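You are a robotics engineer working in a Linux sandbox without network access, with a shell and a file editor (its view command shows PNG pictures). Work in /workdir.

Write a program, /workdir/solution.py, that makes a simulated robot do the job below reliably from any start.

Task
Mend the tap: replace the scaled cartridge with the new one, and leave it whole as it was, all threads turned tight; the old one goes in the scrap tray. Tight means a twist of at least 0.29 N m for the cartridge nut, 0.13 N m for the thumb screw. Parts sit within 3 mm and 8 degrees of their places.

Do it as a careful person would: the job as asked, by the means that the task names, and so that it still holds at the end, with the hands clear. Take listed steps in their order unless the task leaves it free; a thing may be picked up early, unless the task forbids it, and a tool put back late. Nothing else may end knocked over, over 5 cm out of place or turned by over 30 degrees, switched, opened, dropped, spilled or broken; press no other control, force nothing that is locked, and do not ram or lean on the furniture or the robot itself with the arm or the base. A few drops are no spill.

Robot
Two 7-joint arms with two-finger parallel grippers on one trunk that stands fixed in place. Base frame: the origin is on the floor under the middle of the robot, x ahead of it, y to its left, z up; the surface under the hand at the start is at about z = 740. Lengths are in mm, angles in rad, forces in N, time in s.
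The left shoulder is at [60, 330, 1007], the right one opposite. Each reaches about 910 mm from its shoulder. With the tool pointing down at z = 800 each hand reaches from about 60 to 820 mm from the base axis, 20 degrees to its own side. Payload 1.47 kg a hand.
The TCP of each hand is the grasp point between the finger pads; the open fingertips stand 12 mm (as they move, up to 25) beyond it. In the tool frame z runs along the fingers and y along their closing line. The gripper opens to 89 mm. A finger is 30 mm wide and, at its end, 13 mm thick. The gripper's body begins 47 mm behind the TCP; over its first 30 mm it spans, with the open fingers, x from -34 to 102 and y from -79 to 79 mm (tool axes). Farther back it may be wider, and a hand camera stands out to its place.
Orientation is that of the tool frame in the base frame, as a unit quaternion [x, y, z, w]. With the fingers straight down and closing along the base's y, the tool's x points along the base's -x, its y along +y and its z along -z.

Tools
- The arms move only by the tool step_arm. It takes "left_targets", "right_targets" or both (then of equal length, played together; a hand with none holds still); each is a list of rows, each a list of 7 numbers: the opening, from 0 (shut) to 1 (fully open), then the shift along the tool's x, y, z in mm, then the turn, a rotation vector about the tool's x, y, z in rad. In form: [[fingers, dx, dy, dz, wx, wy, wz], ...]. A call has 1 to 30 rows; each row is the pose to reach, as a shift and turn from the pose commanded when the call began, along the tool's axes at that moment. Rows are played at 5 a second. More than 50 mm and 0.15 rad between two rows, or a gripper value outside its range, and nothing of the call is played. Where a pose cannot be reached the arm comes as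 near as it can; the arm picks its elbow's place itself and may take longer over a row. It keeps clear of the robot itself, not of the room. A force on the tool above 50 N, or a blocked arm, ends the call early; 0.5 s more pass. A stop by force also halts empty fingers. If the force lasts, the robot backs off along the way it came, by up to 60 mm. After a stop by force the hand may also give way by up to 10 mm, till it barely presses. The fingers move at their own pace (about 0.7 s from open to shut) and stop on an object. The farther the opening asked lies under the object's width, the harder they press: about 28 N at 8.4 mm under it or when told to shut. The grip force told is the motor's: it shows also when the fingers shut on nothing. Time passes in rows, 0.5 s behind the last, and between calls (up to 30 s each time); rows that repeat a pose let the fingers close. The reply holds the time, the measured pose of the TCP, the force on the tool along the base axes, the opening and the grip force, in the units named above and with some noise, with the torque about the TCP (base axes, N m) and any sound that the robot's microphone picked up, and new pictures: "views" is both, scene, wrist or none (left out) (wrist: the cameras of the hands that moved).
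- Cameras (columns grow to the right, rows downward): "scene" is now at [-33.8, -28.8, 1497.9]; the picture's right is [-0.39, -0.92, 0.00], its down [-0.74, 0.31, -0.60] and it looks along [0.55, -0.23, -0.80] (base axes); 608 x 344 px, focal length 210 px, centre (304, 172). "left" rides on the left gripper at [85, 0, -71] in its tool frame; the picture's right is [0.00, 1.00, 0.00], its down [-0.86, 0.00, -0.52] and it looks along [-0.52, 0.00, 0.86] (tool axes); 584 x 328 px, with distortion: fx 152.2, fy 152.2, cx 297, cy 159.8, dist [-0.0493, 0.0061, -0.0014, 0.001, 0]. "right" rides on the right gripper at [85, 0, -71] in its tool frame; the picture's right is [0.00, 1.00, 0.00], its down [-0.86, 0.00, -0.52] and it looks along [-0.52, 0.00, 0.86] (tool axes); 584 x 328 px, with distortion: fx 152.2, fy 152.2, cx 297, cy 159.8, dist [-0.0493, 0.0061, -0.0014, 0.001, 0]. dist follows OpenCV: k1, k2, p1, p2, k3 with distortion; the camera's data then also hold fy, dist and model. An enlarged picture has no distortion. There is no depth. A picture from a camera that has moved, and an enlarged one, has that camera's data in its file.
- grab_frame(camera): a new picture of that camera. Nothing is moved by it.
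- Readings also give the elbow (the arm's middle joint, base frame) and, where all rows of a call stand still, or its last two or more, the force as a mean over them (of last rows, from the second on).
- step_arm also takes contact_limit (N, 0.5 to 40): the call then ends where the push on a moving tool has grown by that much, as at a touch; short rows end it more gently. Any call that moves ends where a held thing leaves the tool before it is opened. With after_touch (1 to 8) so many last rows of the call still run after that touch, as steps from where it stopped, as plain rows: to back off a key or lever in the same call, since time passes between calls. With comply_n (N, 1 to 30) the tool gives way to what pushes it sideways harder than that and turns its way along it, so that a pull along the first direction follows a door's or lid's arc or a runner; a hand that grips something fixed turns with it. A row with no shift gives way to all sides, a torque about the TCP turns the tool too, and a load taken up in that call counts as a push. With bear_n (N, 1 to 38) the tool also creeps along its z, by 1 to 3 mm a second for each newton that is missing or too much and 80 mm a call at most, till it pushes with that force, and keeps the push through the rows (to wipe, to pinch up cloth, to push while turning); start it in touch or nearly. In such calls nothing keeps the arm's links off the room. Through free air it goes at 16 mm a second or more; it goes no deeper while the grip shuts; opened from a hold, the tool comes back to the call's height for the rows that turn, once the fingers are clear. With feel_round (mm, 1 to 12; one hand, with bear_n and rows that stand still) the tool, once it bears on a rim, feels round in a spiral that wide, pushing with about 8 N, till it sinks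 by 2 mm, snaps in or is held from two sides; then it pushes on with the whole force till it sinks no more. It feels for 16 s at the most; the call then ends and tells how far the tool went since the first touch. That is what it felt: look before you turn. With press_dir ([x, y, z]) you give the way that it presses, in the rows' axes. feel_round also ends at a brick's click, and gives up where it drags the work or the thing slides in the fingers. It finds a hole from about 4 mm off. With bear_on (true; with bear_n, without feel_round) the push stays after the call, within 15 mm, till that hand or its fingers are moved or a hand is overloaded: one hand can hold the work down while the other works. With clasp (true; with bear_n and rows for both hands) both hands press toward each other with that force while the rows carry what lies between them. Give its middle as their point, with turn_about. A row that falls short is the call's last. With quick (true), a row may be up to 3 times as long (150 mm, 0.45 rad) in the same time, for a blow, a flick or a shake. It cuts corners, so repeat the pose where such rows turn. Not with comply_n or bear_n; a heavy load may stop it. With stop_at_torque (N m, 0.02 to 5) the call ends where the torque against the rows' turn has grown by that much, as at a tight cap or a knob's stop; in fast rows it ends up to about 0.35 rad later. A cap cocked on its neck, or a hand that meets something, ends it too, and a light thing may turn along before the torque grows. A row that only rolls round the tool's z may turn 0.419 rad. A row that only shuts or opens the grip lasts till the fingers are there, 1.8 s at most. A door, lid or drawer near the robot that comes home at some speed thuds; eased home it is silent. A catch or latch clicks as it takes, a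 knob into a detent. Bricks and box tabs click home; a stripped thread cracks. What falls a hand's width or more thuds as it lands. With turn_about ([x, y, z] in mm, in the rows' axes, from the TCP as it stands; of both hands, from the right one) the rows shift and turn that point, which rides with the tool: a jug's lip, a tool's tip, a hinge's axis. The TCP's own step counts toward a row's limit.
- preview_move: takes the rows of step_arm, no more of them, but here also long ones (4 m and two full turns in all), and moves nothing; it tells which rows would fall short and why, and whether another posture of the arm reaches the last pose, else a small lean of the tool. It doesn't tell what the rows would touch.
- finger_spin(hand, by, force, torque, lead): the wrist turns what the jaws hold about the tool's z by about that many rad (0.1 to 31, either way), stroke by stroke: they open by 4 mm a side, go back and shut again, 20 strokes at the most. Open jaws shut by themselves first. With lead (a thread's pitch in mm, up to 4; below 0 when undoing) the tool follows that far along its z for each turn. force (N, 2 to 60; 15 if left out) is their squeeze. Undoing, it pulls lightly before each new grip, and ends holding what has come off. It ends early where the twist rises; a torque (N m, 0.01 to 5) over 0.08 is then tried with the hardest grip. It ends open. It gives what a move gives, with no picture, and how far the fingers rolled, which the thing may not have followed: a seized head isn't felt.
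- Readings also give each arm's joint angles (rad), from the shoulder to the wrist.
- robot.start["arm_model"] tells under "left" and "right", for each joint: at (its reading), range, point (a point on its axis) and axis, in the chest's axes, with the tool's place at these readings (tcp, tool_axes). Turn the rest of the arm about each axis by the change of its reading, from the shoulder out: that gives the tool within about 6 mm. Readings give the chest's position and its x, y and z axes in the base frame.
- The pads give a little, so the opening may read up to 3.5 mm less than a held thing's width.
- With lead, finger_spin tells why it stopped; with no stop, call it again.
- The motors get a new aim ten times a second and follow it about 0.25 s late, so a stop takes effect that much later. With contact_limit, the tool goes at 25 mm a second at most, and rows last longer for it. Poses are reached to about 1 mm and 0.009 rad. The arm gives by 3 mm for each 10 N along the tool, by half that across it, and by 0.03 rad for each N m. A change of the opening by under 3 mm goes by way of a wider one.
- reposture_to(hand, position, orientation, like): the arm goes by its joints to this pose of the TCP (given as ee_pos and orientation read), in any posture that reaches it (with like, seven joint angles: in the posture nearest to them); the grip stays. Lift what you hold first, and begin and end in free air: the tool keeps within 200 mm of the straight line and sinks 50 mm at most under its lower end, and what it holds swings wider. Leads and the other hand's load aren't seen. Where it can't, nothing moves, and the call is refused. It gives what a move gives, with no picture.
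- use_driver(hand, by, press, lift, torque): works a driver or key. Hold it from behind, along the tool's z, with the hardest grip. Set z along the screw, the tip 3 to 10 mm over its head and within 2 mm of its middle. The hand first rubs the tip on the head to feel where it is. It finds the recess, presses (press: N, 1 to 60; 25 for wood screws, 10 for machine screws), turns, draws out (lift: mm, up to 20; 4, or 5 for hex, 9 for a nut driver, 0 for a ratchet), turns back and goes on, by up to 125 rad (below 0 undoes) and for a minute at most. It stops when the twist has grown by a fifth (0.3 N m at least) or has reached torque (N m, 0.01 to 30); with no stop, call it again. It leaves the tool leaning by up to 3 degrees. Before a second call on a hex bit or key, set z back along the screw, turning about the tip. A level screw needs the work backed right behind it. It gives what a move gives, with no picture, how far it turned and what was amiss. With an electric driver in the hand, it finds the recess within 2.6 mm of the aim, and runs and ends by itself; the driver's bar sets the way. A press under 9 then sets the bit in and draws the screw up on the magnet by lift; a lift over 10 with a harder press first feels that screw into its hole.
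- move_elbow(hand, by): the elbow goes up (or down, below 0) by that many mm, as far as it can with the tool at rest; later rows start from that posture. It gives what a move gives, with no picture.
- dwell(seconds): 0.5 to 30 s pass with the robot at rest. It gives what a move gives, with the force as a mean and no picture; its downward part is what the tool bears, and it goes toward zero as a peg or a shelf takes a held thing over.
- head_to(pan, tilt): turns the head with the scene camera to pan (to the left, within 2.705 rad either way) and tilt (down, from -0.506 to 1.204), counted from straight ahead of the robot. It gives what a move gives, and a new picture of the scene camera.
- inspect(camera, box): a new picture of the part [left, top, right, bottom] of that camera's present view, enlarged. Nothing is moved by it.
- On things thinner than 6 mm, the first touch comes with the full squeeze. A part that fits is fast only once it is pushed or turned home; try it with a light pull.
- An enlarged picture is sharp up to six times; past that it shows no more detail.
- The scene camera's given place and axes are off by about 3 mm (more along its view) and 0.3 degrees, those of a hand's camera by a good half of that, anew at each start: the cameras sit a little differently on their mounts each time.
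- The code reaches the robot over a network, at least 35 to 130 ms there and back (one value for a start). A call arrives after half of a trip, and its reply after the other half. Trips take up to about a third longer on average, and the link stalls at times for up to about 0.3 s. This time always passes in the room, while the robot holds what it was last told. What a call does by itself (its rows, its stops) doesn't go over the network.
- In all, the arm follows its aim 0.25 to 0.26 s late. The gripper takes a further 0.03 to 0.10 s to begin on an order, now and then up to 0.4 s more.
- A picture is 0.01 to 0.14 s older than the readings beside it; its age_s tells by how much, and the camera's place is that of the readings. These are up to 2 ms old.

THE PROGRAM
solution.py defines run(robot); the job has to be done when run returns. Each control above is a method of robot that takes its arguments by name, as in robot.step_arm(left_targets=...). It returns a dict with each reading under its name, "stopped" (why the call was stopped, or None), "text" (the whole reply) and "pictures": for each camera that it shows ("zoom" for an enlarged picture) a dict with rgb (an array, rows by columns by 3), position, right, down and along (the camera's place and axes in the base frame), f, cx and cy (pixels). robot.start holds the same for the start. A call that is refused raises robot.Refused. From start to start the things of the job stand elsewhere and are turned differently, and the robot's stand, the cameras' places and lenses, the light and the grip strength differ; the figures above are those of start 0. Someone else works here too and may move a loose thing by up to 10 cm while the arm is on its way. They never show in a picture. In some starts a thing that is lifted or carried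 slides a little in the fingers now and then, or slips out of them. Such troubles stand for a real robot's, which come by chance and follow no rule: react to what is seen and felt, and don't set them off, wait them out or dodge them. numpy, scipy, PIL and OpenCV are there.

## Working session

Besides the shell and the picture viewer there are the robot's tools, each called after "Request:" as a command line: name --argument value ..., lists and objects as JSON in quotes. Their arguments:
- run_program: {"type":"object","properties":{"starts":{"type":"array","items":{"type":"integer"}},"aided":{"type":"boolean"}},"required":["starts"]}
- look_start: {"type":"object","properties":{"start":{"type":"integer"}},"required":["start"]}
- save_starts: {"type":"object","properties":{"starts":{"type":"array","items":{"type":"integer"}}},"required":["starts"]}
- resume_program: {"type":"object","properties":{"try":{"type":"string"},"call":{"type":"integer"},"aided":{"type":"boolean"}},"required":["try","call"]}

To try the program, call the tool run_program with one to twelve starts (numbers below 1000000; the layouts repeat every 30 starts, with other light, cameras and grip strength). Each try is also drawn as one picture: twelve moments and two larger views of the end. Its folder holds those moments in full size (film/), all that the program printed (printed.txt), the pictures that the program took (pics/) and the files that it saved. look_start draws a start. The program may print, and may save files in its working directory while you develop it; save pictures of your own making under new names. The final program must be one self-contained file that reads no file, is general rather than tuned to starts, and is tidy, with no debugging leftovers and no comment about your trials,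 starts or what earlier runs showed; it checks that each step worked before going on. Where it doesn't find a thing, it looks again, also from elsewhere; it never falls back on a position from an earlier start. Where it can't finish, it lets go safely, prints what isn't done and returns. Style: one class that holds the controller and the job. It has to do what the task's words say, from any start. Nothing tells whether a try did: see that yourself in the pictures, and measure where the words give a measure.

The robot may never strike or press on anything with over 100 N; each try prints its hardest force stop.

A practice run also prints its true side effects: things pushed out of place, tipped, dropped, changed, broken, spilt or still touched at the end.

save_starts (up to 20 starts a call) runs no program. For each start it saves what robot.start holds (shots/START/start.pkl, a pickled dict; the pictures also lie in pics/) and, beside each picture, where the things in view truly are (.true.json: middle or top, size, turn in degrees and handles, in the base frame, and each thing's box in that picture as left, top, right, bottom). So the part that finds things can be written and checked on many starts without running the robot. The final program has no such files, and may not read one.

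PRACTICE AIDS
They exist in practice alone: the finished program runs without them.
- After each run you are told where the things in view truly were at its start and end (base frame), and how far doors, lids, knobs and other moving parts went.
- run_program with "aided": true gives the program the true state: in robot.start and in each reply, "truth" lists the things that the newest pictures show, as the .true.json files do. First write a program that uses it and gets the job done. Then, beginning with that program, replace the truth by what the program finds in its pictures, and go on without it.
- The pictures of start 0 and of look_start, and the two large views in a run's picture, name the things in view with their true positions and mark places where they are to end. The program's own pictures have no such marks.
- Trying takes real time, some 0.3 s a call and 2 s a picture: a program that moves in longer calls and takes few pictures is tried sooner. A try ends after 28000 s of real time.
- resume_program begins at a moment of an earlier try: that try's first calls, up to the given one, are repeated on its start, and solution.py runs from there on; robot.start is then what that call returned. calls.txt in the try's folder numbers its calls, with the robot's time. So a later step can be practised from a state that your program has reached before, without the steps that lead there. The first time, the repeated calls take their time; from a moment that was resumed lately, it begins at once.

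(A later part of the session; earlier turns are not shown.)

```bash
cd /workdir && sed -n 460,900p src/40_job.py
```

```text
        poses = [chain(self.poses["body"], (np.array([-140.0, -30, 0]), turn_z(angle) @ turn_y(-LEAFLET_LEAN)))
                 for angle in np.arange(-4, 5) * 0.05]
        shifts = level_grid(np.arange(-80, 81, 6), np.arange(-170, 171, 6)).reshape(-1, 3)
        pose, score = spot_standing(self.references[0], SHAPES["leaflet"], poses, shifts, self.things())
        if score > CONVINCING:
            self.poses["leaflet"] = pose

    def floors_near(self, name, point):
        """The heights at which a thing may rest near a point."""
        if name not in PARTS:
            return {self.table}
        if self.on_tap(point):
            return {self.seat(name)[0][2] + height for height in (PARTS[name].loose / 2, PARTS[name].entry)}
        floors = np.full(6, self.table)
        for other, (low, high), top in (("board", BOARD, 14.0), ("body", PLATE, PLATE[1][2]), ("tray", TRAY, 4.0)):
            if other in self.poses:
                around = local(self.poses[other], [point + level(angle) * 20 for angle in range(6)])[:, :2]
                floors[np.all((around > low[:2]) & (around < high[:2]), axis=1)] += top
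        spout = place(self.poses["body"], SPOUT[0][1] * np.array([1, 0, 1]))
        return set(floors) | ({spout[2]} if apart(point, spout) < 95 else set())

    def rests_near(self, name, view, point, reach):
        """The best fit of a thing that rests, any way up, near where the view shows a point."""
        solid, eye, poses = SHAPES[name], view.camera[0], []
        for floor in self.floors_near(name, point):
            for pose in ways_to_rest(name, at(point, floor)):
                centre = place(pose, solid.middle)
                seen_at = eye + (point - eye) * (centre[2] - eye[2]) / (point[2] - eye[2])
                poses.append((pose[0] + seen_at - centre, pose[1]))
        step, tilt, count = (2.5, 0.1, 6) if name in PARTS else (reach / 8, 0, 3)
        return spot([view], solid, poses, level_shifts(reach, step), (10, 10, 0.3, tilt, tilt, 0.2),
                    self.things(name), count=count)

    def candidates(self, name, view, earlier=None):
        """Fits of a thing, the best first, at the places where its colour shows or the table has changed."""
        solid, grid = SHAPES[name], self.grid + UP * 18
        size = 0.8 * (min(solid.size, 30) if name in PARTS else solid.size)
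        if name in COLOURS:
            points = peaks(seen_from_above(view, colour_map(view, COLOURS[name]), grid) * self.on_table, grid, size, 3)
        else:
            known = [place(pose, SHAPES[other].points) for other in PARTS
                     for pose in (self.seat(other), self.poses.get(other)) if pose]
            known = project(view, np.concatenate(known))
            points = [point for point in peaks(changes(view, earlier, grid) * self.on_table, grid, size, 12)
                      if np.linalg.norm(known - project(view, point), axis=1).min() * pixel_size(view, point) > 8][:5]
        fits = [self.rests_near(name, self.look(point, solid.size + 45) if name in PARTS else view, point,
                                max(0.5 * solid.size, 18)) for point in points]
        return sorted((fit for fit in fits if fit[1] > 0.8 * CONVINCING), key=lambda fit: -fit[1])

    def search(self, name):
        """Yield places where a thing may be, from one station after the other."""
        order = list(zip(self.stations, self.references))
        if name in self.last_seen:
            order.sort(key=lambda entry: apart(entry[0][1] + level(entry[0][2]) * 100, self.last_seen[name]))
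        for station, earlier in order:
            if not self.held or station[0] == self.hand:
                for pose, _ in self.candidates(name, self.overview(station), earlier)[:2]:
                    yield pose

    def hand_for(self, name, point):
        """The left hand, or for the old cartridge the right, unless only the other one reaches."""
        first, second = ("right", "left") if name == "old" else ("left", "right")
        return first if apart(point, self.shoulders[first]) < max(705, apart(point, self.shoulders[second])) else second

    def look_at(self, name, pose, yaw=None, shun=()):
        """Hold the camera over a thing, on a side from which it shows well, and take a picture."""
        solid, others = SHAPES[name], self.things(name)
        points, choices = place(pose, solid.points), []
        above = at(middle_of(name, pose), points[:, 2].max() + 42)
        wish = self.aims[self.hand][5] if yaw is None else self.middle_yaw(above) + wrap(yaw - self.middle_yaw(above))
        for angle in [wish, *(self.middle_yaw(above) + np.linspace(-2.6, 2.6, 9))]:
            tool = (above, turn_z(angle) @ FINGERS_DOWN)
            while self.clearance(tool, FULL_OPENING) < 12 and tool[0][2] < above[2] + 200:
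                tool = raised(tool, 10)
            cost = (10 * (1 - unhidden(points, place(tool, self.mounts[self.hand][:3]), others).mean())
                    + 0.5 * abs(angle - wish) + 0.02 * (tool[0][2] - above[2]) + 100 * (not self.reaches(tool))
                    + sum(6 * max(0, 1.5 - abs(wrap(angle - stance_of(view.tool, 0)[5]))) for view in shun))
            choices.append((cost, tool))
        self.travel(min(choices, key=lambda choice: choice[0])[1], FULL_OPENING)
        return self.look(place(pose, solid.middle), solid.size + 25)

    def examine(self, name, guess):
        """Measure a part near a guess; gives its pose and a score. One clear view will do for a part that stands
        where it was left, beyond doubt. Any other counts as missing, and is measured from two sides."""
        solid, others, views = SHAPES[name], self.things(name), []
        self.use(self.hand_for(name, guess[0]))
        yaw = bearing(-guess[1][:, 0]) if PARTS[name].angles and lean(guess) < 0.45 else None
        angles, tilt = ((0, 0.1, -0.1), 0.04) if name == "lever" else ((0,), 0.01)
        for _ in range(3):
            views.insert(0, self.look_at(name, guess, yaw, shun=views))
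            pose, score = spot(views[:1], solid, [spun(guess, angle) for angle in angles], level_shifts(14, 1),
                               (3, 3, 0.3, tilt, tilt, 0.1), others)
            as_left = name in self.poses.keys() - self.doubted and lean(guess) < 0.2 and apart(pose[0], guess[0]) < 4
            if not (as_left and 0.75 * CONVINCING < score <= SURE):
                break
        if not (as_left and score > SURE):
            self.poses.pop(name, None)
            self.doubted.discard(name)
            anew = self.rests_near(name, views[0], place(guess, solid.middle), max(0.8 * solid.size, 20))
            pose, score = best_of([(pose, score), anew])
            if score < 0.7 * CONVINCING:
                return pose, score
            views = [self.look_at(name, pose, shun=views[:1]), views[0]]
            pose, score = spot_any_way(views, name, pose, others)
            if lean(pose) < 0.07 and name != "lever":
                pose = refine(views, solid, righted(pose), (3, 3, 3, 0, 0, 0.1), others)[0]
            score *= self.could_rest(name, pose)
        while name == "new" and lean(pose) < 0.45 and score > CONVINCING:
            pose, clear = turn_to_key(views[::-1], pose, others)
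            if clear > CONVINCING or len(views) > 3:
                break
            views.insert(0, self.look_at(name, pose, shun=views))
        return pose, score

    def could_rest(self, name, pose):
        """Whether a part may have this pose: not under its floor, not drawn on the leaflet and, unless it is
        upright, not deep in another thing. A cartridge cannot lie on the tap."""
        points = place(pose, SHAPES[name].points)
        if name in ("old", "new") and lean(pose) > 1.2 and self.on_tap(middle_of(name, pose)):
            return False
        if "leaflet" in self.poses:
            ahead, aside, _ = local(self.poses["leaflet"], points.mean(0))
            if ahead < PARTS[name].width / 4 and abs(aside) < LEAFLET[1][1]:
                return False
        lowest = points[self.over_table(points), 2].min(initial=middle_of(name, pose)[2] - 5)
        if lean(pose) < 0.6:
            return lowest > min(self.seat(name)[0][2], *self.floors_near(name, pose[0])) - 7
        return lowest > min(self.floors_near(name, at(pose[0], self.table))) - 7 and self.gap(points, (name,)) > -12

    def cells(self, points):
        return (points[:, :2] - self.grid[0, 0, :2]) / CELL

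    def over_table(self, points):
        return lookup(self.on_table, self.cells(points)) > 0.5

    def on_tap(self, point):
        return apart(point, self.poses["body"][0]) < 40 and point[2] > self.table + 60

    def guesses(self, name):
        """Yield where to look for a part: where it was left, then on the tap, then all over the table.
        The lever may also hang on the stem by its hole, with its arm down on the spout."""
        if name in self.poses:
            self.last_seen[name] = self.poses[name][0]
            yield self.poses[name]
        if name in self.last_seen:
            self.watch_tap()
            yield raised(self.seat(name), PARTS[name].loose / 2)
            if name == "lever":
                yield chain(self.seat(name), LEVER_HOOKED)
        yield from self.search(name)

    def locate(self, name):
        best, best_score = None, CONVINCING
        for guess in self.guesses(name):
            pose, score = self.examine(name, guess)
            if score > best_score:
                best, best_score = pose, score
            if score > SURE:
                break
        if best is None:
            raise RuntimeError(f"the {PARTS[name].label} was not found")
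        self.poses[name] = best
        return best

    def in_hand(self):
        """Measure how the held part sits in the fingers; it may have slid down or swung about them."""
        solid, tool, others = SHAPES[self.held], self.tool(), self.things()
        expected = chain(tool, self.grasp)
        view = self.look(place(expected, solid.middle) - UP * 4, min(solid.size, 38) + 14)
        spin = 0.08 * (PARTS[self.held].angles is not None)
        pose, score = spot([view], solid, [expected], level_shifts(1.5, 0.5), (0.8, 0.6, 0.3, 0.005, 0.02, spin),
                           others, tool[1], count=2)
        pads = place(tool, UP * 15)
        swings = [turn(tool[1][:, 1] * angle) for angle in np.arange(-4, 5) * 0.1]
        poses = [(pads + swing @ (expected[0] - pads), swing @ expected[1]) for swing in swings]
        shifts = np.array([tool[1][:, 0] * x - UP * z for z in np.arange(-3, 26, 1.0) for x in np.arange(-4, 5, 1.0)])
        slid, slid_score = spot([view], solid, poses, shifts, (2, 0.6, 3, 0.01, 0.1, spin), others, tool[1], count=6)
        if slid_score > score + 0.11:
            pose, score = slid, slid_score
        self.grasp = chain(inverse(tool), pose)
        return score

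    # ------------------------------------------------------------ handling

    def slant_for(self, name, grasp):
        """How a part's axis is to lean when it is put down: upright if the hand can lean that far, else lying.
        A lever that was upside down is stood on the tip of its arm, past the point where it falls upright."""
        angle = angle_in(grasp)
        if angle < (STEEPEST if self.hand == "left" else 0.7):
            return 0.0
        if angle > PI / 2 + STEEPEST:
            return PI
        return angle - 1.3 if name == "lever" else PI / 2

    def grips_on_axis(self, name, pose):
        """Tool poses along the axis of a standing part; at a keyed part, those that the wrist can bring to its seat."""
        data, seat = PARTS[name], self.seat(name)
        if data.angles:
            roll_at_seat = bearing(-seat[1][:, 0]) - self.middle_yaw(seat[0])
            angles = [angle for angle in data.angles if abs(wrap(roll_at_seat + angle)) < ROLL_LIMIT]
        else:
            angles = np.add(ALL_ROUND, bearing(local(pose, pose[0] - level(self.aims[self.hand][5]))))
        return [chain(pose, (UP * (data.tips + higher + tip_depth(data.width)), turn_z(angle) @ FACING))
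                for higher in (0, 3, 6) for angle in angles]

    def grips_across(self, name, pose, tilt, directions, end=None):
        """Tool poses at a part's waist, or at an end, that lean toward one of the directions; first those with
        which the part is best put down."""
        def tool(direction, x, depth):
            axes = turn_z(direction) @ turn_y(tilt) @ FACING
            return place(pose, end or UP * data.waist) - axes @ [x, 0, tip_depth(data.width) - depth], axes

        def merit(entry):
            grasp = chain(inverse(tool(directions[0], *entry)), pose)
            return min(15 - abs(entry[0]), entry[1]) - overhang(name, grasp, self.slant_for(name, grasp))

        data = PARTS[name]
        entries = [(0, 9), (0, 6)] if end else sorted(PAD_POINTS, key=merit, reverse=True)
        return [tool(direction, *entry) for entry in entries for direction in directions]

    def ways_to_grip(self, name, pose):
        """Lists of tool poses that hold a part, the best first. The left hand takes one that doesn't stand with
        a lean toward its top, so that it can be stood up. The later lists serve to get a part out of a tight place."""
        flat = not 0.45 < lean(pose) < 2.8
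        if name == "lever" and abs(pose[1][2, 1]) > 0.35:
            return
        if flat:
            directions = [bearing(-pose[1][:, 0])] if name == "lever" else list(np.arange(12) * PI / 6)
        else:
            directions = [bearing(pose[1][:, 2])]
        either_way = directions if len(directions) > 1 else [directions[0], directions[0] + PI]
        if lean(pose) < 0.45:
            yield self.grips_on_axis(name, pose)
        elif self.hand == "left" and name != "old":
            yield self.grips_across(name, pose, 0.6, directions) + self.grips_across(name, pose, 0.48, directions)
        if lean(pose) >= 0.45:
            yield self.grips_across(name, pose, 0.0, either_way)
        ends = PARTS[name].ends if name == "lever" or not flat else ()
        yield [tool for end in ends for tool in self.grips_across(name, pose, 0.0, either_way, end)]
        yield self.grips_across(name, pose, 0.6, either_way)
        yield [tool for end in ends for tool in self.grips_across(name, pose, 0.35, either_way, end)]

    def grip_for(self, name, pose):
        """The best pose of the tool at a part that leaves the fingers room, and how much wider they may open."""
        width = PARTS[name].width
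        for tools in self.ways_to_grip(name, pose):
            tools = [tool for tool in tools if self.reaches(tool)]
            for margin, play in ((2.5, 16), (1.2, 16), (1.2, 8), (-0.5, 6)):
                shut = 0.0 if self.on_tap(pose[0]) else margin
                for tool in tools:
                    if all(self.clearance(behind(tool, back), width + gap, (name,)) > least
                           for back, gap, least in ((0, 0, shut), (0, play, margin), (25, play, margin))):
                        return tool, play
        return None, None

    def free_runs(self, name, pose):
        """Shifts of a part that push no other thing and keep it off the table's edge, with the room along each.
        The part stays on its own side of the tray's thin walls."""
        def outside_tray(points):
            return (np.abs(local(self.poses["tray"], points))[..., :2] - TRAY[1][:2]).max(axis=-1)

        def room(shift):
            walls = np.sign(outside_tray(centre)) * outside_tray(points[points[:, 2] < self.table + TRAY[1][2]] + shift)
            return min(self.gap(points + shift, (name,)), walls.min(initial=25))

        points, centre = place(pose, SHAPES[name].points) + UP * 3, middle_of(name, pose)
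        least, fars = min(room(0), 0) - 2.5, np.arange(4, 45, 8)
        for way in map(level, np.arange(24) * PI / 12):
            rooms = np.array([room(way * far) for far in fars])
            free = np.cumprod((rooms > least) & self.over_table(centre + way * (fars[:, None] + 25))).sum()
            if free > 1:
                yield way, fars[free - 1], rooms[:free].sum() / 2 + rooms[free - 1] / 2

    def nudge(self, name, pose):
        """Push a part into the open with the shut fingers, which lean if they must; a lever on edge is pushed over.
        Where the hand meets something on its way down, it gives things a wider berth the next time."""
        def path(run, depth, roll, tilt):
            way, length, _ = run
            upper = points[points[:, 2] > top - depth - 2] - centre
            rear = (upper[np.abs(upper @ np.cross(UP, way)) < 20] @ way).min(initial=0) - 19
            axes = turn(tilt) @ turn_z(bearing(way) + roll) @ FINGERS_DOWN
            tips = at(centre + way * rear, top - depth + 12 * np.linalg.norm(tilt))
            return [(tips + way * far - axes[:, 2] * tip_depth(0), axes) for far in np.linspace(0, length + 4, 4)]

        def merit(choice):
            (way, length, room), depth = choice[:2]
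            if not all(self.reaches(tool) and self.clearance(tool, 0, (name,)) > berth for tool in path(*choice)):
                return -np.inf
            far_out = max(apart(centre + way * length, self.shoulders[self.hand]) - 630, 0)
            return room + length / 4 + depth - far_out + 80 * on_edge * way @ pose[1][:, 2] + self.dice.uniform(0, 12)

        points, centre = place(pose, SHAPES[name].points), place(pose, UP * PARTS[name].waist)
        top, on_edge = points[:, 2].max(), name == "lever" and 0.45 < lean(pose) < 2.7
        runs, (choice, score) = list(self.free_runs(name, pose)), (None, -np.inf)
        berth, self.berth = self.berth, 1.0
        for tilts in ([np.zeros(3)], [0.6 * level(angle) for angle in np.arange(6) * PI / 3]):
            if score < 50:
                choices = product(runs, (13, 8.5, 5), np.arange(4) * PI / 2, tilts)
                choice, score = best_of([(choice, score), *((other, merit(other)) for other in choices)])
        if np.isfinite(score):
            start, *_, end = path(*choice)
            self.travel(behind(start, 20), 0)
            if self.move(start, stride=5, contact_limit=3):
                self.berth = berth + 4
            else:
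                self.move(end, stride=3, contact_limit=6)
                self.poses[name] = pose[0] + 0.9 * at(self.tool()[0] - start[0], 0), pose[1]
            self.draw_back(45)

    def make_room(self, name, pose):
        """Move away the loose part that is nearest to the fingers; if none is near, push the part into the open."""
        gaps = {other: distance_to(SHAPES[other], local(its, [middle_of(name, pose)]))[0]
                for other, its in self.poses.items()
                if other in ("lever", "dome", "nut", "new") and other != name and not self.on_tap(its[0])}
        for other in sorted(gaps, key=gaps.get):
            if gaps[other] < 85 and self.grip_for(other, self.poses[other])[0]:
                self.take(other, self.locate(other))
                return self.park()
        self.nudge(name, pose)

    def pick_up(self, name, pose):
        data = PARTS[name]
        tool, play = self.grip_for(name, pose)
        self.misses += 1
        if tool is None or (self.misses > 2 and not self.on_tap(pose[0])):
            self.misses = 0
            (self.nudge if tool else self.make_room)(name, pose)
            raise RuntimeError(f"the fingers had no room at the {data.label}")
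        inner = local(tool, place(pose, np.concatenate([SHAPES[name].points, SHAPES[name].skin])))
        top, narrowest = inner[np.abs(inner[:, 0]) < 20, 2].min(), np.ptp(inner[np.abs(inner[:, 0]) < 13, 1])
        self.travel(behind(tool, tip_depth(data.width) - top + 8), data.width + play)
        if self.move(tool, stride=5, contact_limit=5):
            self.shift(up=2.5)
        grasp = chain(inverse(self.tool()), pose)
        self.grip(0)
        if not min(data.width, narrowest) - 5 < self.reading("width") < data.width + 4.5:
            raise RuntimeError(f"the fingers did not close on the {data.label}")
        self.hold(name, grasp)
        start = raised(pose_of(self.aims[self.hand]), 3)
        end = None if self.on_tap(pose[0]) else self.way_out(start)
        if end:
            self.move(start)
            self.move(end, stride=5, contact_limit=8)

    def hold(self, name, grasp):
        """Note a part as held; the fingers have centred it and set its axis square to their closing line."""
        centre = middle_of(name, grasp) * [1, 0, 1]
        axis = grasp[1][:, 2] * [1, 0, 1]
        axes = turn(np.cross(grasp[1][:, 2], axis / np.linalg.norm(axis))) @ grasp[1]
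        self.held, self.grasp = name, (centre - axes[:, 2] * SHAPES[name].middle[2], axes)
        self.girth = self.reading("width")
        self.poses.pop(name, None)
        self.fallen.discard(name)
        self.misses = 0

    def way_out(self, tool):
        """Where something overhangs the held part: the nearest level shift of the tool from which it can go up."""
        def clear(shifts):
            return all(self.clearance((tool[0] + shift, tool[1])) > least for shift in shifts)

        least, rise = min(self.clearance(tool), 2) - 1, UP * np.arange(0, 80, 8)[:, None]
        if clear(rise):
            return None
        shifts = (level(angle) * far for far in (16, 28, 40, 55, 70) for angle in np.arange(12) * PI / 6)
        return next(((tool[0] + shift, tool[1]) for shift in shifts
                     if clear(np.linspace(0, 1, 8)[:, None] * shift) and clear(0.85 * shift + rise)), None)

    def clear_over(self, tool, least):
        """The lowest pose straight over this one, by least or more, at which the hand and its part are clear."""
        poses = [raised(tool, height) for height in np.arange(least, 95, 2.0)]
        return next((pose for pose in poses if self.clearance(pose) > 8), poses[-1])

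    def lift(self):
        if self.move(self.clear_over(pose_of(self.aims[self.hand]), 15), stride=6, contact_limit=35):
            raise RuntimeError(f"the {PARTS[self.held].label} is stuck")

    def let_go(self):
        """Open the fingers and draw back; the part stays where it is."""
        name, tool = self.held, self.tool()
        pose = self.poses[name] = chain(tool, self.grasp)
        self.held = None
        self.move((tool[0] + UP * 0.3, pose_of(self.aims[self.hand])[1]))
        self.grip(PARTS[name].width + 14)
        self.draw_back(tip_depth(PARTS[name].width) - local(tool, place(pose, SHAPES[name].points))[:, 2].min() + 8)

    def draw_back(self, distance):
        tool = pose_of(self.aims[self.hand])
        self.move(self.within_reach(behind(tool, distance), tool[0][2]), stride=20)

    def hand_pose(self, point, yaw, slant=0.0):
        return raised(tool_at_rest(self.held, self.grasp, point, yaw, slant), overhang(self.held, self.grasp, slant))

    def yaw_at(self, point, slant, hover, margin, ignore=(), regrip=False):
        """A yaw with which the hand can rest its part on a point, if need be to grip it anew, or None.
        A hand that leans steeply does so to the side, where the wrist is far from its limits."""
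        middle = self.middle_yaw(point)
        steep = abs(angle_in(self.grasp) - slant) > 0.4
        yaws = sorted(middle + np.linspace(-2.6, 2.6, 15), key=lambda yaw: abs(yaw - self.aims[self.hand][5]))
        for yaw in middle + np.array(ASIDE) if steep else yaws:
            tool = raised(self.hand_pose(point, yaw, slant), hover)
            cramped = steep and (self.stretch(tool) < 300 or not self.reaches(behind(tool, 50)))
            if (self.reaches(tool) and not cramped
                    and self.clearance(tool, PARTS[self.held].width + 14, ignore) > margin
                    and (not regrip or self.could_regrip(resting(self.held, point, tool[1] @ self.grasp[1])))):
                return yaw
        return None

    def could_regrip(self, pose):
        """Whether the hand would get its best grip on the held part if that lay so, or a little turned."""
        origin, axes = raised(next(self.ways_to_grip(self.held, pose))[0], 20)
        tools = [(origin, turn_z(angle) @ axes) for angle in (-0.4, 0, 0.4)]
        opening = PARTS[self.held].width + 16
        return all(self.reaches(tool) and self.clearance(tool, opening, empty=True) > 8 for tool in tools)

    def free_spots(self, name):
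        """Points on the bare mat with room for a part and the fingers; first those near the tap, but not past
        its spout, and away from a fallen part."""
        bare = self.mat.astype(np.uint8)
        for solid, pose in self.things("leaflet"):
            cv2.fillConvexPoly(bare, cv2.convexHull(self.cells(place(pose, solid.extremes)).astype(np.int32)), 0)
        room = cv2.distanceTransform(np.pad(bare, 1), cv2.DIST_L2, 5)[1:-1:5, 1:-1:5].ravel() * CELL
        points, need = self.grid[::5, ::5].reshape(-1, 3), 52
        owner = self.shoulders["right" if name == "old" else "left"]
        ahead, aside, _ = (points - self.poses["body"][0]).T
        cost = (np.hypot(ahead, aside) + 3 * np.maximum(70 - room, 0) + 4 * np.maximum(45 - np.abs(aside), 0)
                + 2 * np.maximum(-170 - ahead, 0) + 4 * np.maximum(ahead, 0))
        for other in self.fallen & set(self.poses):
            cost += 8 * np.maximum(220 - np.linalg.norm(points - self.poses[other][0], axis=1), 0)
        return [points[i] for i in np.argsort(cost) if room[i] > need and 250 < apart(points[i], owner) < 690]

    def is_bare(self, points):
        """Whether the mat shows at these points, as far as they are in sight."""
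        view = self.look(points.mean(0), 90)
        points = points[in_sight(view, points, self.things() + self.held_thing())]
        return len(points) < 10 or lookup(colour_map(view, "green"), project(view, points)).mean() > 0.8

    def set_down(self, point, yaw, slant=0.0):
        self.travel(raised(self.hand_pose(point, yaw, slant), 22))
        self.in_hand()
        tool = self.hand_pose(point, yaw, slant)
        self.move(raised(tool, 12), stride=10, contact_limit=4)
```

```bash
cd /workdir && sed -n 900,1244p src/40_job.py
```

```text
        self.move(raised(tool, 12), stride=10, contact_limit=4)
        self.move(raised(tool, -30), stride=3, contact_limit=2.5)
        name = self.held
        if name in TOP_MARKS and angle_in(self.grasp) > 0.4:
            self.doubted.add(name)
        self.let_go()
        axes = self.poses[name][1] @ turn_y(0.1 * (name == "lever"))
        self.poses[name] = resting(name, point, axes)

    def park(self):
        """Put the held part down: the screw in its socket, the old cartridge in the tray, else on the mat."""
        slant = self.slant_for(self.held, self.grasp)
        if self.held == "screw" and slant == 0 and self.hand == "left":
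            self.put_in_socket()
        elif self.held == "old" and self.hand == "right":
            self.put_in_tray(slant)
        else:
            self.put_on_mat(slant)

    def put_on_mat(self, slant):
        tried = []
        for point in self.free_spots(self.held):
            if any(apart(point, other) < 35 for other in tried):
                continue
            tried.append(point)
            yaw = self.yaw_at(point, slant, 14, 10, regrip=slant >= PI / 2 and self.held != "old")
            if yaw is not None:
                self.travel(raised(self.hand_pose(point, yaw, slant), 32))
                if self.is_bare(point + level_shifts(40, 5)):
                    return self.set_down(point, yaw, slant)
        raise RuntimeError(f"there is no free place for the {PARTS[self.held].label}")

    def find_tray(self):
        self.last_seen["tray"] = self.poses.get("tray", self.poses["body"])[0]
        pose = next(self.search("tray"), None)
        if pose is None:
            raise RuntimeError("the scrap tray was not found")
        self.poses["tray"] = pose

    def put_in_tray(self, slant):
        def aim():
            middle, shoulder = place(self.poses["tray"], UP * 4), self.shoulders[self.hand]
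            return middle + level(bearing(shoulder - middle)) * np.clip(apart(shoulder, middle) - 680, 0, 22)

        for _ in range(3):
            yaws = (self.yaw_at(aim(), slant, 10, 4, ignore) for ignore in ((), ("tray",)))
            yaw = next((yaw for yaw in yaws if yaw is not None), None)
            if yaw is None:
                raise RuntimeError("the scrap tray is out of reach")
            self.travel(raised(self.hand_pose(aim(), yaw, slant), 55))
            view = self.look(aim(), 110)
            pose = spot([view], SHAPES["tray"], [self.poses["tray"]], level_shifts(24, 3), (10, 10, 0, 0, 0, 0.2),
                        self.held_thing())[0]
            if colour_share(view, SHAPES["tray"], pose, self.held_thing()) > 0.8:
                self.poses["tray"] = pose
                return self.set_down(aim(), yaw, slant)
            self.find_tray()
        raise RuntimeError("the scrap tray does not show where it was seen")

    def lower_into(self, tool, entry, force):
        """Lower the held part along a vertical to a pose of the tool. Gives how far short of it the tool stopped."""
        if not self.move(raised(tool, entry + 2.5), stride=5, contact_limit=force):
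            self.move(raised(tool, -4), stride=3, contact_limit=force)
        return self.tool()[0][2] - tool[0][2]

    def fit_socket(self, view, guess):
        return spot([view], SHAPES["socket"], [guess], level_shifts(14, 1), (3, 3, 0.2, 0, 0, 0),
                    self.things("socket", "screw"))

    def find_socket(self):
        """Find the kit board, and the screw's socket at one of its ends."""
        for board in self.search("board"):
            self.poses["board"] = board
            guesses = [(place(spun(board, angle), SOCKET_ON_BOARD), np.eye(3)) for angle in (0, PI)]
            pose, score = best_of(self.fit_socket(self.look(guess[0], 40), guess) for guess in guesses)
            if score > SURE:
                self.poses["socket"] = pose
                return
        raise RuntimeError("the socket for the thumb screw was not found")

    def socket_in_place(self):
        """Measure the socket from close by. Where the held screw hides it, only the touch can tell."""
        socket = self.poses["socket"]
        view = self.look(socket[0] + UP * 12, 30)
        pose, score = self.fit_socket(view, socket)
        if score > CONVINCING:
            self.poses["socket"] = pose
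        shown = in_sight(view, place(socket, SHAPES["socket"].points), self.held_thing()).mean()
        return score > CONVINCING or shown < 0.6

    def put_in_socket(self):
        """Stand the screw in its socket, and let go only when it has sunk in."""
        for attempt in range(12):
            yaw = self.yaw_at(self.poses["socket"][0] + UP * SCREW_IN_SOCKET, 0.0, 7, 2, ("socket",))
            if yaw is None:
                raise RuntimeError("there is no room for the hand at the socket")
            self.travel(raised(self.hand_pose(self.poses["socket"][0], yaw), 32))
            if not self.socket_in_place():
                self.find_socket()
                continue
            self.in_hand()
            aside = level(2.4 * attempt) * 0.45 * np.sqrt(attempt)
            point = self.poses["socket"][0] + UP * SCREW_IN_SOCKET
            if self.lower_into(self.hand_pose(point + aside, yaw), 13, 3) < 7.5:
                self.let_go()
                self.poses["screw"] = point, np.eye(3)
                return
            self.shift(up=18, stride=10)
        raise RuntimeError("the thumb screw did not go into its socket")

    def take(self, name, pose):
        if self.on_tap(pose[0]) and PARTS[name].pitch and lean(pose) < 0.1:
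            self.unscrew(name, pose[0][2] - self.seat(name)[0][2])
        else:
            self.pick_up(name, pose)
        self.lift()

    # ------------------------------------------------------------ threads

    def take_thread(self, name, height, way):
        """Wind the wrist back, clear of what lies under a threaded part, and shut the fingers on that part.
        Gives the stroke that the wrist then has that way."""
        data = PARTS[name]
        centre = place(self.seat(name), UP * (max(height, 0) + data.tips + tip_depth(data.width)))
        if apart(self.tool()[0], centre) > 4 or self.tool()[0][2] > centre[2] + 8:
            above = at(centre, self.seat(name)[0][2] + SHAPES[name].points[:, 2].max() + height + 32)
            self.travel((above, turn_z(self.middle_yaw(centre) - way * 2.4) @ FINGERS_DOWN), data.width + 12)
            if self.move((centre, pose_of(self.aims[self.hand])[1]), stride=5, contact_limit=5):
                raise RuntimeError(f"something is in the way at the {data.label}")
        else:
            self.grip(data.width + 10)
        start = np.r_[centre + UP * 3, 0, 0, self.aims[self.hand][5]]
        wound = np.r_[start[:5], start[5] - way * ROLL_LIMIT - self.reading("joint angles")[6]]
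        self.play([start, *between(start, wound, 40), np.r_[centre, wound[3:]]])
        self.grip(0)
        if abs(self.reading("width") - data.width + 1) > 4:
            raise RuntimeError(f"the fingers did not close on the {data.label}")
        return way * ROLL_LIMIT - self.reading("joint angles")[6]

    def unscrew(self, name, height):
        """Turn a part out, stroke by stroke. Once it is loose, a light pull takes it off where its thread ends."""
        data = PARTS[name]
        for _ in range(12):
            stroke = self.take_thread(name, height, 1)
            grasp = chain(inverse(self.tool()), raised(self.seat(name), height))
            rise, low = data.pitch * stroke / (2 * PI), self.aims[self.hand][2]
            if height > 0.5:
                self.shift(up=2.5)
            self.shift(up=low + rise + 2.5 - self.aims[self.hand][2], roll=stroke, hold=2)
            if self.reading("mean force")[2] > -2.5:
                self.shift(up=3, hold=2)
                if self.reading("mean force")[2] > -2.5:
                    return self.hold(name, grasp)
            rise = min(rise, max(data.loose - height, 0))
            self.shift(up=low + rise - self.aims[self.hand][2])
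            height += rise
        raise RuntimeError(f"the {data.label} does not come off")

    def pull_tight(self, name, height):
        """Turn on in small steps and measure the twist; tells whether it has got well over what counts as tight."""
        tight, twists = PARTS[name].tight, []
        self.take_thread(name, height, -1)
        for _ in range(20):
            self.shift(roll=-0.05)
            twists.append(self.reading("moment")[2])
            if sum(twist > 1.5 * tight + 0.04 for twist in twists) >= 3:
                return True
        return sorted(twists)[-3] > tight + 0.09 or np.mean(twists[-12:]) > tight + 0.025

    def screw_home(self, name):
        data = PARTS[name]
        height = data.loose
        for count in range(11):
            stroke = self.take_thread(name, height, -1)
            yaw = self.aims[self.hand][5]
            stopped = self.shift(roll=stroke, bear_n=4, stop_at_torque=0.12 + 0.45 * data.tight)
            height = max(height + data.pitch * (self.aims[self.hand][5] - yaw) / (2 * PI), 0)
            self.shift(up=self.tool()[0][2] - self.aims[self.hand][2])
            if (stopped or count > 5) and self.pull_tight(name, height):
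                self.grip(data.width + 14)
                return self.draw_back(25)
        raise RuntimeError(f"the {data.label} does not come tight")

    # ------------------------------------------------------------ the steps

    def prepare(self):
        """Make sure of the tray, the socket and the new cartridge before the tap is opened."""
        if "tray" not in self.poses:
            self.find_tray()
        if "socket" not in self.poses:
            self.find_socket()
        self.set_aside("new")

    def is_parked(self, name, pose):
        x, y, z = local(self.poses["tray"], middle_of(name, pose))
        in_tray = abs(x) < TRAY[1][0] - 5 and abs(y) < TRAY[1][1] - 5 and z < 42
        from_socket = apart(pose[0], self.poses["socket"][0])
        if name == "old":
            return in_tray and not (name in self.fallen and self.grip_for(name, pose)[0])
        if name == "screw":
            return from_socket < 6 and lean(pose) < 0.3
        off_tap = apart(pose[0], self.poses["body"][0]) > 90 and pose[0][2] < self.table + 40
        return lean(pose) < 0.2 and off_tap and not in_tray and from_socket > 36

    def set_aside(self, name):
        """Bring a part to its place off the tap, and see it there."""
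        for _ in range(7):
            pose = self.locate(name)
            if self.is_parked(name, pose):
                return
            self.take(name, pose)
            self.park()
        raise RuntimeError(f"the {PARTS[name].label} does not stay where it is put")

    def scrap_old(self):
        self.find_tray()
        self.set_aside("old")

    def fetch(self, name):
        """Take a part upright into the left hand, standing it up or passing it over first."""
        for _ in range(7):
            pose = self.locate(name)
            self.take(name, pose)
            on_axis = lean(pose) < 0.45 and angle_in(self.grasp) < 0.25 and np.hypot(*self.grasp[0][:2]) < 8
            if on_axis and self.hand == "left":
                return
            self.park()
        raise RuntimeError(f"the {PARTS[name].label} could not be stood up")

    def insert(self, name):
        """Lower the held part onto the tap until it has entered, feeling round where it lands on a rim."""
        data, seat = PARTS[name], self.seat(name)
        yaw = self.middle_yaw(seat[0]) + (2.4 if data.pitch else -2.2)

        def home():
            return chain(seat, inverse(self.grasp)) if data.angles else self.hand_pose(seat[0], yaw)

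        for attempt in range(4):
            self.travel(self.clear_over(home(), data.entry + 10))
            self.in_hand()
            tool = chain(spun(seat, (0, 0, 0.05, -0.05)[attempt]), inverse(self.grasp)) if data.angles else home()
            short = self.lower_into(tool, data.entry, 5)
            if short > data.loose + 2.8:
                self.shift(hold=2, bear_n=8, feel_round=2 + attempt)
                short = self.tool()[0][2] - tool[0][2]
            if -3.3 < short < data.loose + 2.8:
                return
            self.lift()
        self.doubted.add(name)
        raise RuntimeError(f"the {data.label} does not go on")

    def sits(self, name):
        """Look whether a part sits home on the tap, straight and turned right; in doubt, from a second side too.
        The lever's arm may sag until the screw holds it."""
        data, seat, views = PARTS[name], self.seat(name), []
        poses, tilt, play, askew = [seat], 0.02, 2.2, 0.11
        if name == "lever":
            poses = [(seat[0], seat[1] @ turn_z(angle) @ turn_y(dip))
                     for angle in np.arange(-4, 5) * 0.04 for dip in (0, 0.07)]
            tilt, play, askew = 0.04, 4.0, 0.095
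        while len(views) < 2:
            views.append(self.look_at(name, seat, bearing(-seat[1][:, 0]) if data.angles else None, shun=views))
            pose, score = spot(views, SHAPES[name], poses, np.arange(-2, data.entry + 4, 0.7)[:, None] * UP,
                               (0.4, 0.4, 3, tilt, tilt, 0.1), self.things(name), count=5)
            self.poses[name] = pose
            turned = abs(turn_of(pose[1] @ seat[1].T)[2]) if data.angles else 0
            if score > CONVINCING and abs(pose[0][2] - seat[0][2]) < play and lean(pose) < 0.12 and turned < askew:
                return True
        return False

    def put_on(self, name):
        data = PARTS[name]
        self.watch_tap()
        self.fetch(name)
        self.insert(name)
        if name == "dome":
            self.shift(hold=6, bear_n=24)
        self.let_go()
        if data.pitch:
            self.screw_home(name)
        if not self.sits(name):
            raise RuntimeError(f"the {data.label} does not sit right")

    def fasten_lever(self):
        """Screw the lever down. If it has been pushed askew, or dragged along by the screw, it is fitted anew."""
        if not self.sits("lever"):
            self.set_aside("screw")
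            self.put_on("lever")
        self.put_on("screw")
        self.watch_tap()
        if not self.sits("lever"):
            raise RuntimeError("the lever is askew under the screw")

    def lay_aside(self):
        """Rest the held part on the mat just as it is held."""
        for point in self.free_spots(self.held)[:1]:
            self.set_down(point, self.middle_yaw(point), angle_in(self.grasp))

    def touch_down(self):
        self.shift(up=self.table - self.tool()[0][2], stride=5, contact_limit=3)

    def make_safe(self):
        """After a failed step: put down what is held, or what the fingers have caught instead, and draw back."""
        for actions in ((self.lift, self.park), (self.lift, self.lay_aside)):
            with suppress(*self.troubles):
                for action in actions if self.held else ():
                    action()
        with suppress(*self.troubles):
            self.shift(hold=2)
            if self.openings[self.hand] == 0 and self.reading("width") > 3:
                self.touch_down()
            if self.held:
                self.let_go()
        with suppress(*self.troubles):
            self.held = None
            self.grip(max(self.reading("width") + 14, 30))
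            self.draw_back(40)

    def work(self):
        steps = [("survey the table", self.survey, ()), ("check the new cartridge", self.prepare, ())]
        steps += [(f"take off the {PARTS[name].label}", self.set_aside, (name,))
                  for name in ("screw", "lever", "dome", "nut")]
        steps += [("put the old cartridge in the scrap tray", self.scrap_old, ())]
        steps += [(f"fit the {PARTS[name].label}", self.put_on, (name,)) for name in ("new", "nut", "dome", "lever")]
        steps += [("fasten the lever with the thumb screw", self.fasten_lever, ())]
        for index, (title, step, arguments) in enumerate(steps):
            for _ in range(12):
                try:
                    for name in self.missing():
                        self.locate(name)
                    step(*arguments)
                    break
                except self.troubles as trouble:
                    print(f"Trying to {title}: {trouble}.")
                    self.make_safe()
            else:
                print("Not done: " + "; ".join(title for title, _, _ in steps[index:]) + ".")
                break
        else:
            print("The tap is mended.")
        self.stand_by()


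def run(robot):
    TapMender(robot).work()
```

```bash
cd /workdir && cat src/10_head.py && cat dev/off.py dev/lab.py && cat dev/build.sh && cat runs/048_start2167/printed.txt | head -30
```

```text
"""Replace the cartridge of a mixer tap, with two arms and their hand cameras.

Lengths are in mm and angles in rad. A pose is a pair (origin, axes). Each thing has its origin in
the middle of its underside, z up its axis and x toward its key, arm or spout. A stance is a pose of
the hand as six numbers: position, tilt about the base's x and y, and a yaw that counts whole turns.
"""
from contextlib import suppress
from functools import lru_cache
from itertools import product
from types import SimpleNamespace

import cv2
import numpy as np
from scipy.optimize import least_squares
from scipy.spatial.transform import Rotation

PI = np.pi
UP = np.array([0.0, 0.0, 1.0])
FINGERS_DOWN = np.diag([-1.0, 1.0, -1.0])
FACING = np.diag([1.0, -1.0, -1.0])
FULL_OPENING = 88.7


# ---------------------------------------------------------------- geometry

def turn(vector):
    return Rotation.from_rotvec(vector).as_matrix()


def turn_y(angle):
    return turn([0, angle, 0])


def turn_z(angle):
    return turn([0, 0, angle])


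def turn_of(axes):
    return Rotation.from_matrix(axes).as_rotvec()


def wrap(angle):
    return (angle + PI) % (2 * PI) - PI


def at(point, z):
    return np.array([point[0], point[1], z], float)


def level(angle):
    return np.array([np.cos(angle), np.sin(angle), 0.0])


def bearing(vector):
    return float(np.arctan2(vector[1], vector[0]))


def apart(a, b):
    """The distance of two points as seen from above."""
    return float(np.hypot(a[0] - b[0], a[1] - b[1]))


def place(pose, points):
    return np.asarray(points, float) @ pose[1].T + pose[0]


def local(pose, points):
    return (np.asarray(points, float) - pose[0]) @ pose[1]


def chain(outer, inner):
    return place(outer, inner[0]), outer[1] @ inner[1]


def inverse(pose):
    return -pose[0] @ pose[1], pose[1].T


def raised(pose, height):
    return pose[0] + UP * height, pose[1]


def behind(tool, distance):
    return place(tool, -UP * distance), tool[1]


def spun(pose, angle):
    return pose[0], pose[1] @ turn_z(angle)


def lean(pose):
    """The angle between a thing's axis and the vertical."""
    return float(np.arccos(np.clip(pose[1][2, 2], -1, 1)))


def tilt_to(direction):
    """The least turn that takes the vertical to a direction."""
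    axis = np.cross(UP, direction)
    return axis / max(np.linalg.norm(axis), 1e-9) * np.arccos(np.clip(direction[2], -1, 1))


def righted(pose):
    return pose[0], turn(-tilt_to(pose[1][:, 2])) @ pose[1]


def pose_of(stance):
    return stance[:3].copy(), turn(at(stance[3:5], 0)) @ turn_z(stance[5]) @ FINGERS_DOWN


def stance_of(pose, near_yaw):
    tilt = tilt_to(-pose[1][:, 2])
    yaw = bearing(-(turn(-tilt) @ pose[1])[:, 0])
    return np.array([*pose[0], *tilt[:2], near_yaw + wrap(yaw - near_yaw)])


def between(start, end, stride):
    """Stances from one to another within the limits of a row; a long way begins and ends gently."""
    change = end - start
    shift, tilt = np.linalg.norm(change[:3]), np.linalg.norm(change[3:5])
    roll = abs(change[5]) + 0.5 * tilt * max(np.linalg.norm(start[3:5]), np.linalg.norm(end[3:5]))
    rolling = apart(start, end) < 0.01 and tilt < 1e-4 and shift < 3 * roll
    count = int(np.ceil(max(shift / stride, tilt / 0.1, 1.0, roll / 0.41 if rolling else np.hypot(tilt, roll) / 0.14)))
    steps = np.r_[0.5, np.ones(max(count - 1, 1)), 0.5, 0.2] if shift > 25 and stride > 10 else np.ones(count)
    return [start + change * share for share in np.cumsum(steps) / steps.sum()]


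def tip_depth(opening):
    """How far the fingertips stand beyond the TCP."""
    return float(np.interp(opening, [0, 11, 22, 31, 40, 49, 58, 71, FULL_OPENING],
                           [24.5, 25.3, 25.2, 24.9, 24.2, 23.2, 21.6, 18.5, 12.3]))


exec(open('/workdir/dev/lab.py').read())
exec(open('/workdir/src/40_job.py').read())
import pickle
def job_at(run,n):
    s=int(run.split('start')[1])%30
    R=SimpleNamespace(Refused=KeyError,start=pickle.load(open(f'/workdir/shots/{s}/start.pkl','rb')))
    job=TapMender(R); d=json.load(open(f'/workdir/runs/{run}/v{n:03d}.json')); job.hand=d['hand']
    job.poses={k:(np.array(p),np.array(r)) for k,(p,r) in d['poses'].items()}; job.table=job.poses['body'][0][2]
    job.held=d['held']; job.grasp=d['grasp'] and tuple(np.array(x) for x in d['grasp']); job.mounts[job.hand]=np.array(d['mount'])
    job.state[job.hand+'_ee_pos']=d['tcp']; job.state[job.hand+'_orientation']=d['quat']; job.state[job.hand+'_width']=d['width']
    job.aims[job.hand]=job.stance_for(job.tool())
    tap=job.poses['body'][0]
    job.grid=level_grid(tap[0]+np.arange(-330,261,3),tap[1]+np.arange(-540,721,3),job.table)
    r=job.grid-tap; job.mat=(r[...,0]>-237)&(r[...,0]<200)&(r[...,1]>-400)&(r[...,1]<540); job.on_table=((r[...,0]>-230)&(r[...,0]<250)).astype(np.float32)
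    return job
def view(run,n): return load(f'/workdir/runs/{run}/v{n:03d}')
def fits(run): return [json.loads(l) for l in open(f'/workdir/runs/{run}/fits.jsonl')]
def P(f): return np.array(f['p']),np.array(f['R'])
import json,glob,os,sys
for f in sorted(glob.glob('/workdir/src/[1-3]*.py')): exec(open(f).read())
def load(path,mount=np.zeros(6)):
    path=path[:-4] if path.endswith('.png') else path
    d=json.load(open(path+'.json')); d['rgb']=cv2.imread(path+'.png')[:,:,::-1].copy()
    T=(np.array(d['tcp']),Rotation.from_quat(d['quat']).as_matrix())
    mount=np.array(d['mount']) if 'mount' in d else np.r_[local(T,d['position'])+mount[:3],mount[3:]]
    import re,pickle
    m=re.search(r'start(\d+)',path); f=m and f'/workdir/shots/{m[1]}/start.pkl'
    bal=np.array(d['balance']) if 'balance' in d else balance_of(pickle.load(open(f,'rb'))['pictures'][d['hand']]) if m and os.path.exists(f) and not os.environ.get('NOBAL') else np.ones(3)
    v=make_view(d,T,d['width'],mount,bal)
    v.truth={t['name']:t for t in d.get('truth') or []}; v.path=path; return v
def draw(v,things,sc=2,crop=None,rot=True):
    im=cv2.resize(v.picture['rgb'][:,:,::-1],None,fx=sc,fy=sc,interpolation=cv2.INTER_CUBIC); allp=[]
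    for i,(s,p) in enumerate(things):
        pts,n=contour(v,s,p,things[:i]+things[i+1:]); px=(project(v,place(p,pts))+0.5)*sc-0.5; allp+=list(px)
        for q in px: cv2.circle(im,(int(q[0]*16),int(q[1]*16)),10,(255,0,255),-1,cv2.LINE_AA,4)
    if crop and allp:
        c=np.mean(allp,0).astype(int); x0=int(np.clip(c[0]-crop[0]//2,0,max(0,im.shape[1]-crop[0]))); y0=int(np.clip(c[1]-crop[1]//2,0,max(0,im.shape[0]-crop[1]))); im=im[y0:y0+crop[1],x0:x0+crop[0]]
    return im[::-1,::-1].copy() if rot else im
def sheet(ims,cols,out='/workdir/pics/a.png',labels=None):
    H=max(i.shape[0] for i in ims);W=max(i.shape[1] for i in ims); rows=-(-len(ims)//cols); M=np.zeros((H*rows,W*cols,3),np.uint8)
    for k,i in enumerate(ims):
        i=i.copy()
        if labels: cv2.putText(i,str(labels[k]),(3,14),0,0.45,(0,255,255),1)
        M[k//cols*H:k//cols*H+i.shape[0],k%cols*W:k%cols*W+i.shape[1]]=i
    cv2.imwrite(out,M)
np.set_printoptions(precision=2,suppress=True,linewidth=170)
#!/bin/bash
# build.sh [final | experiment files...]
cd /workdir
if [ "$1" = final ]; then cat src/*.py > solution.py; else cat src/*.py dev/trace.py "$@" > solution.py; fi
python3 -c "import ast;ast.parse(open('solution.py').read())" && wc -l solution.py
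Trying to fit the cartridge nut: the cartridge nut slipped out of the fingers.
Trying to fit the cartridge nut: the cartridge nut was not found.
Trying to fit the cartridge nut: the cartridge nut was not found.
Trying to fit the cartridge nut: the cartridge nut was not found.
Trying to fit the cartridge nut: the cartridge nut was not found.
Trying to fit the cartridge nut: the cartridge nut was not found.
The tap is mended.
```

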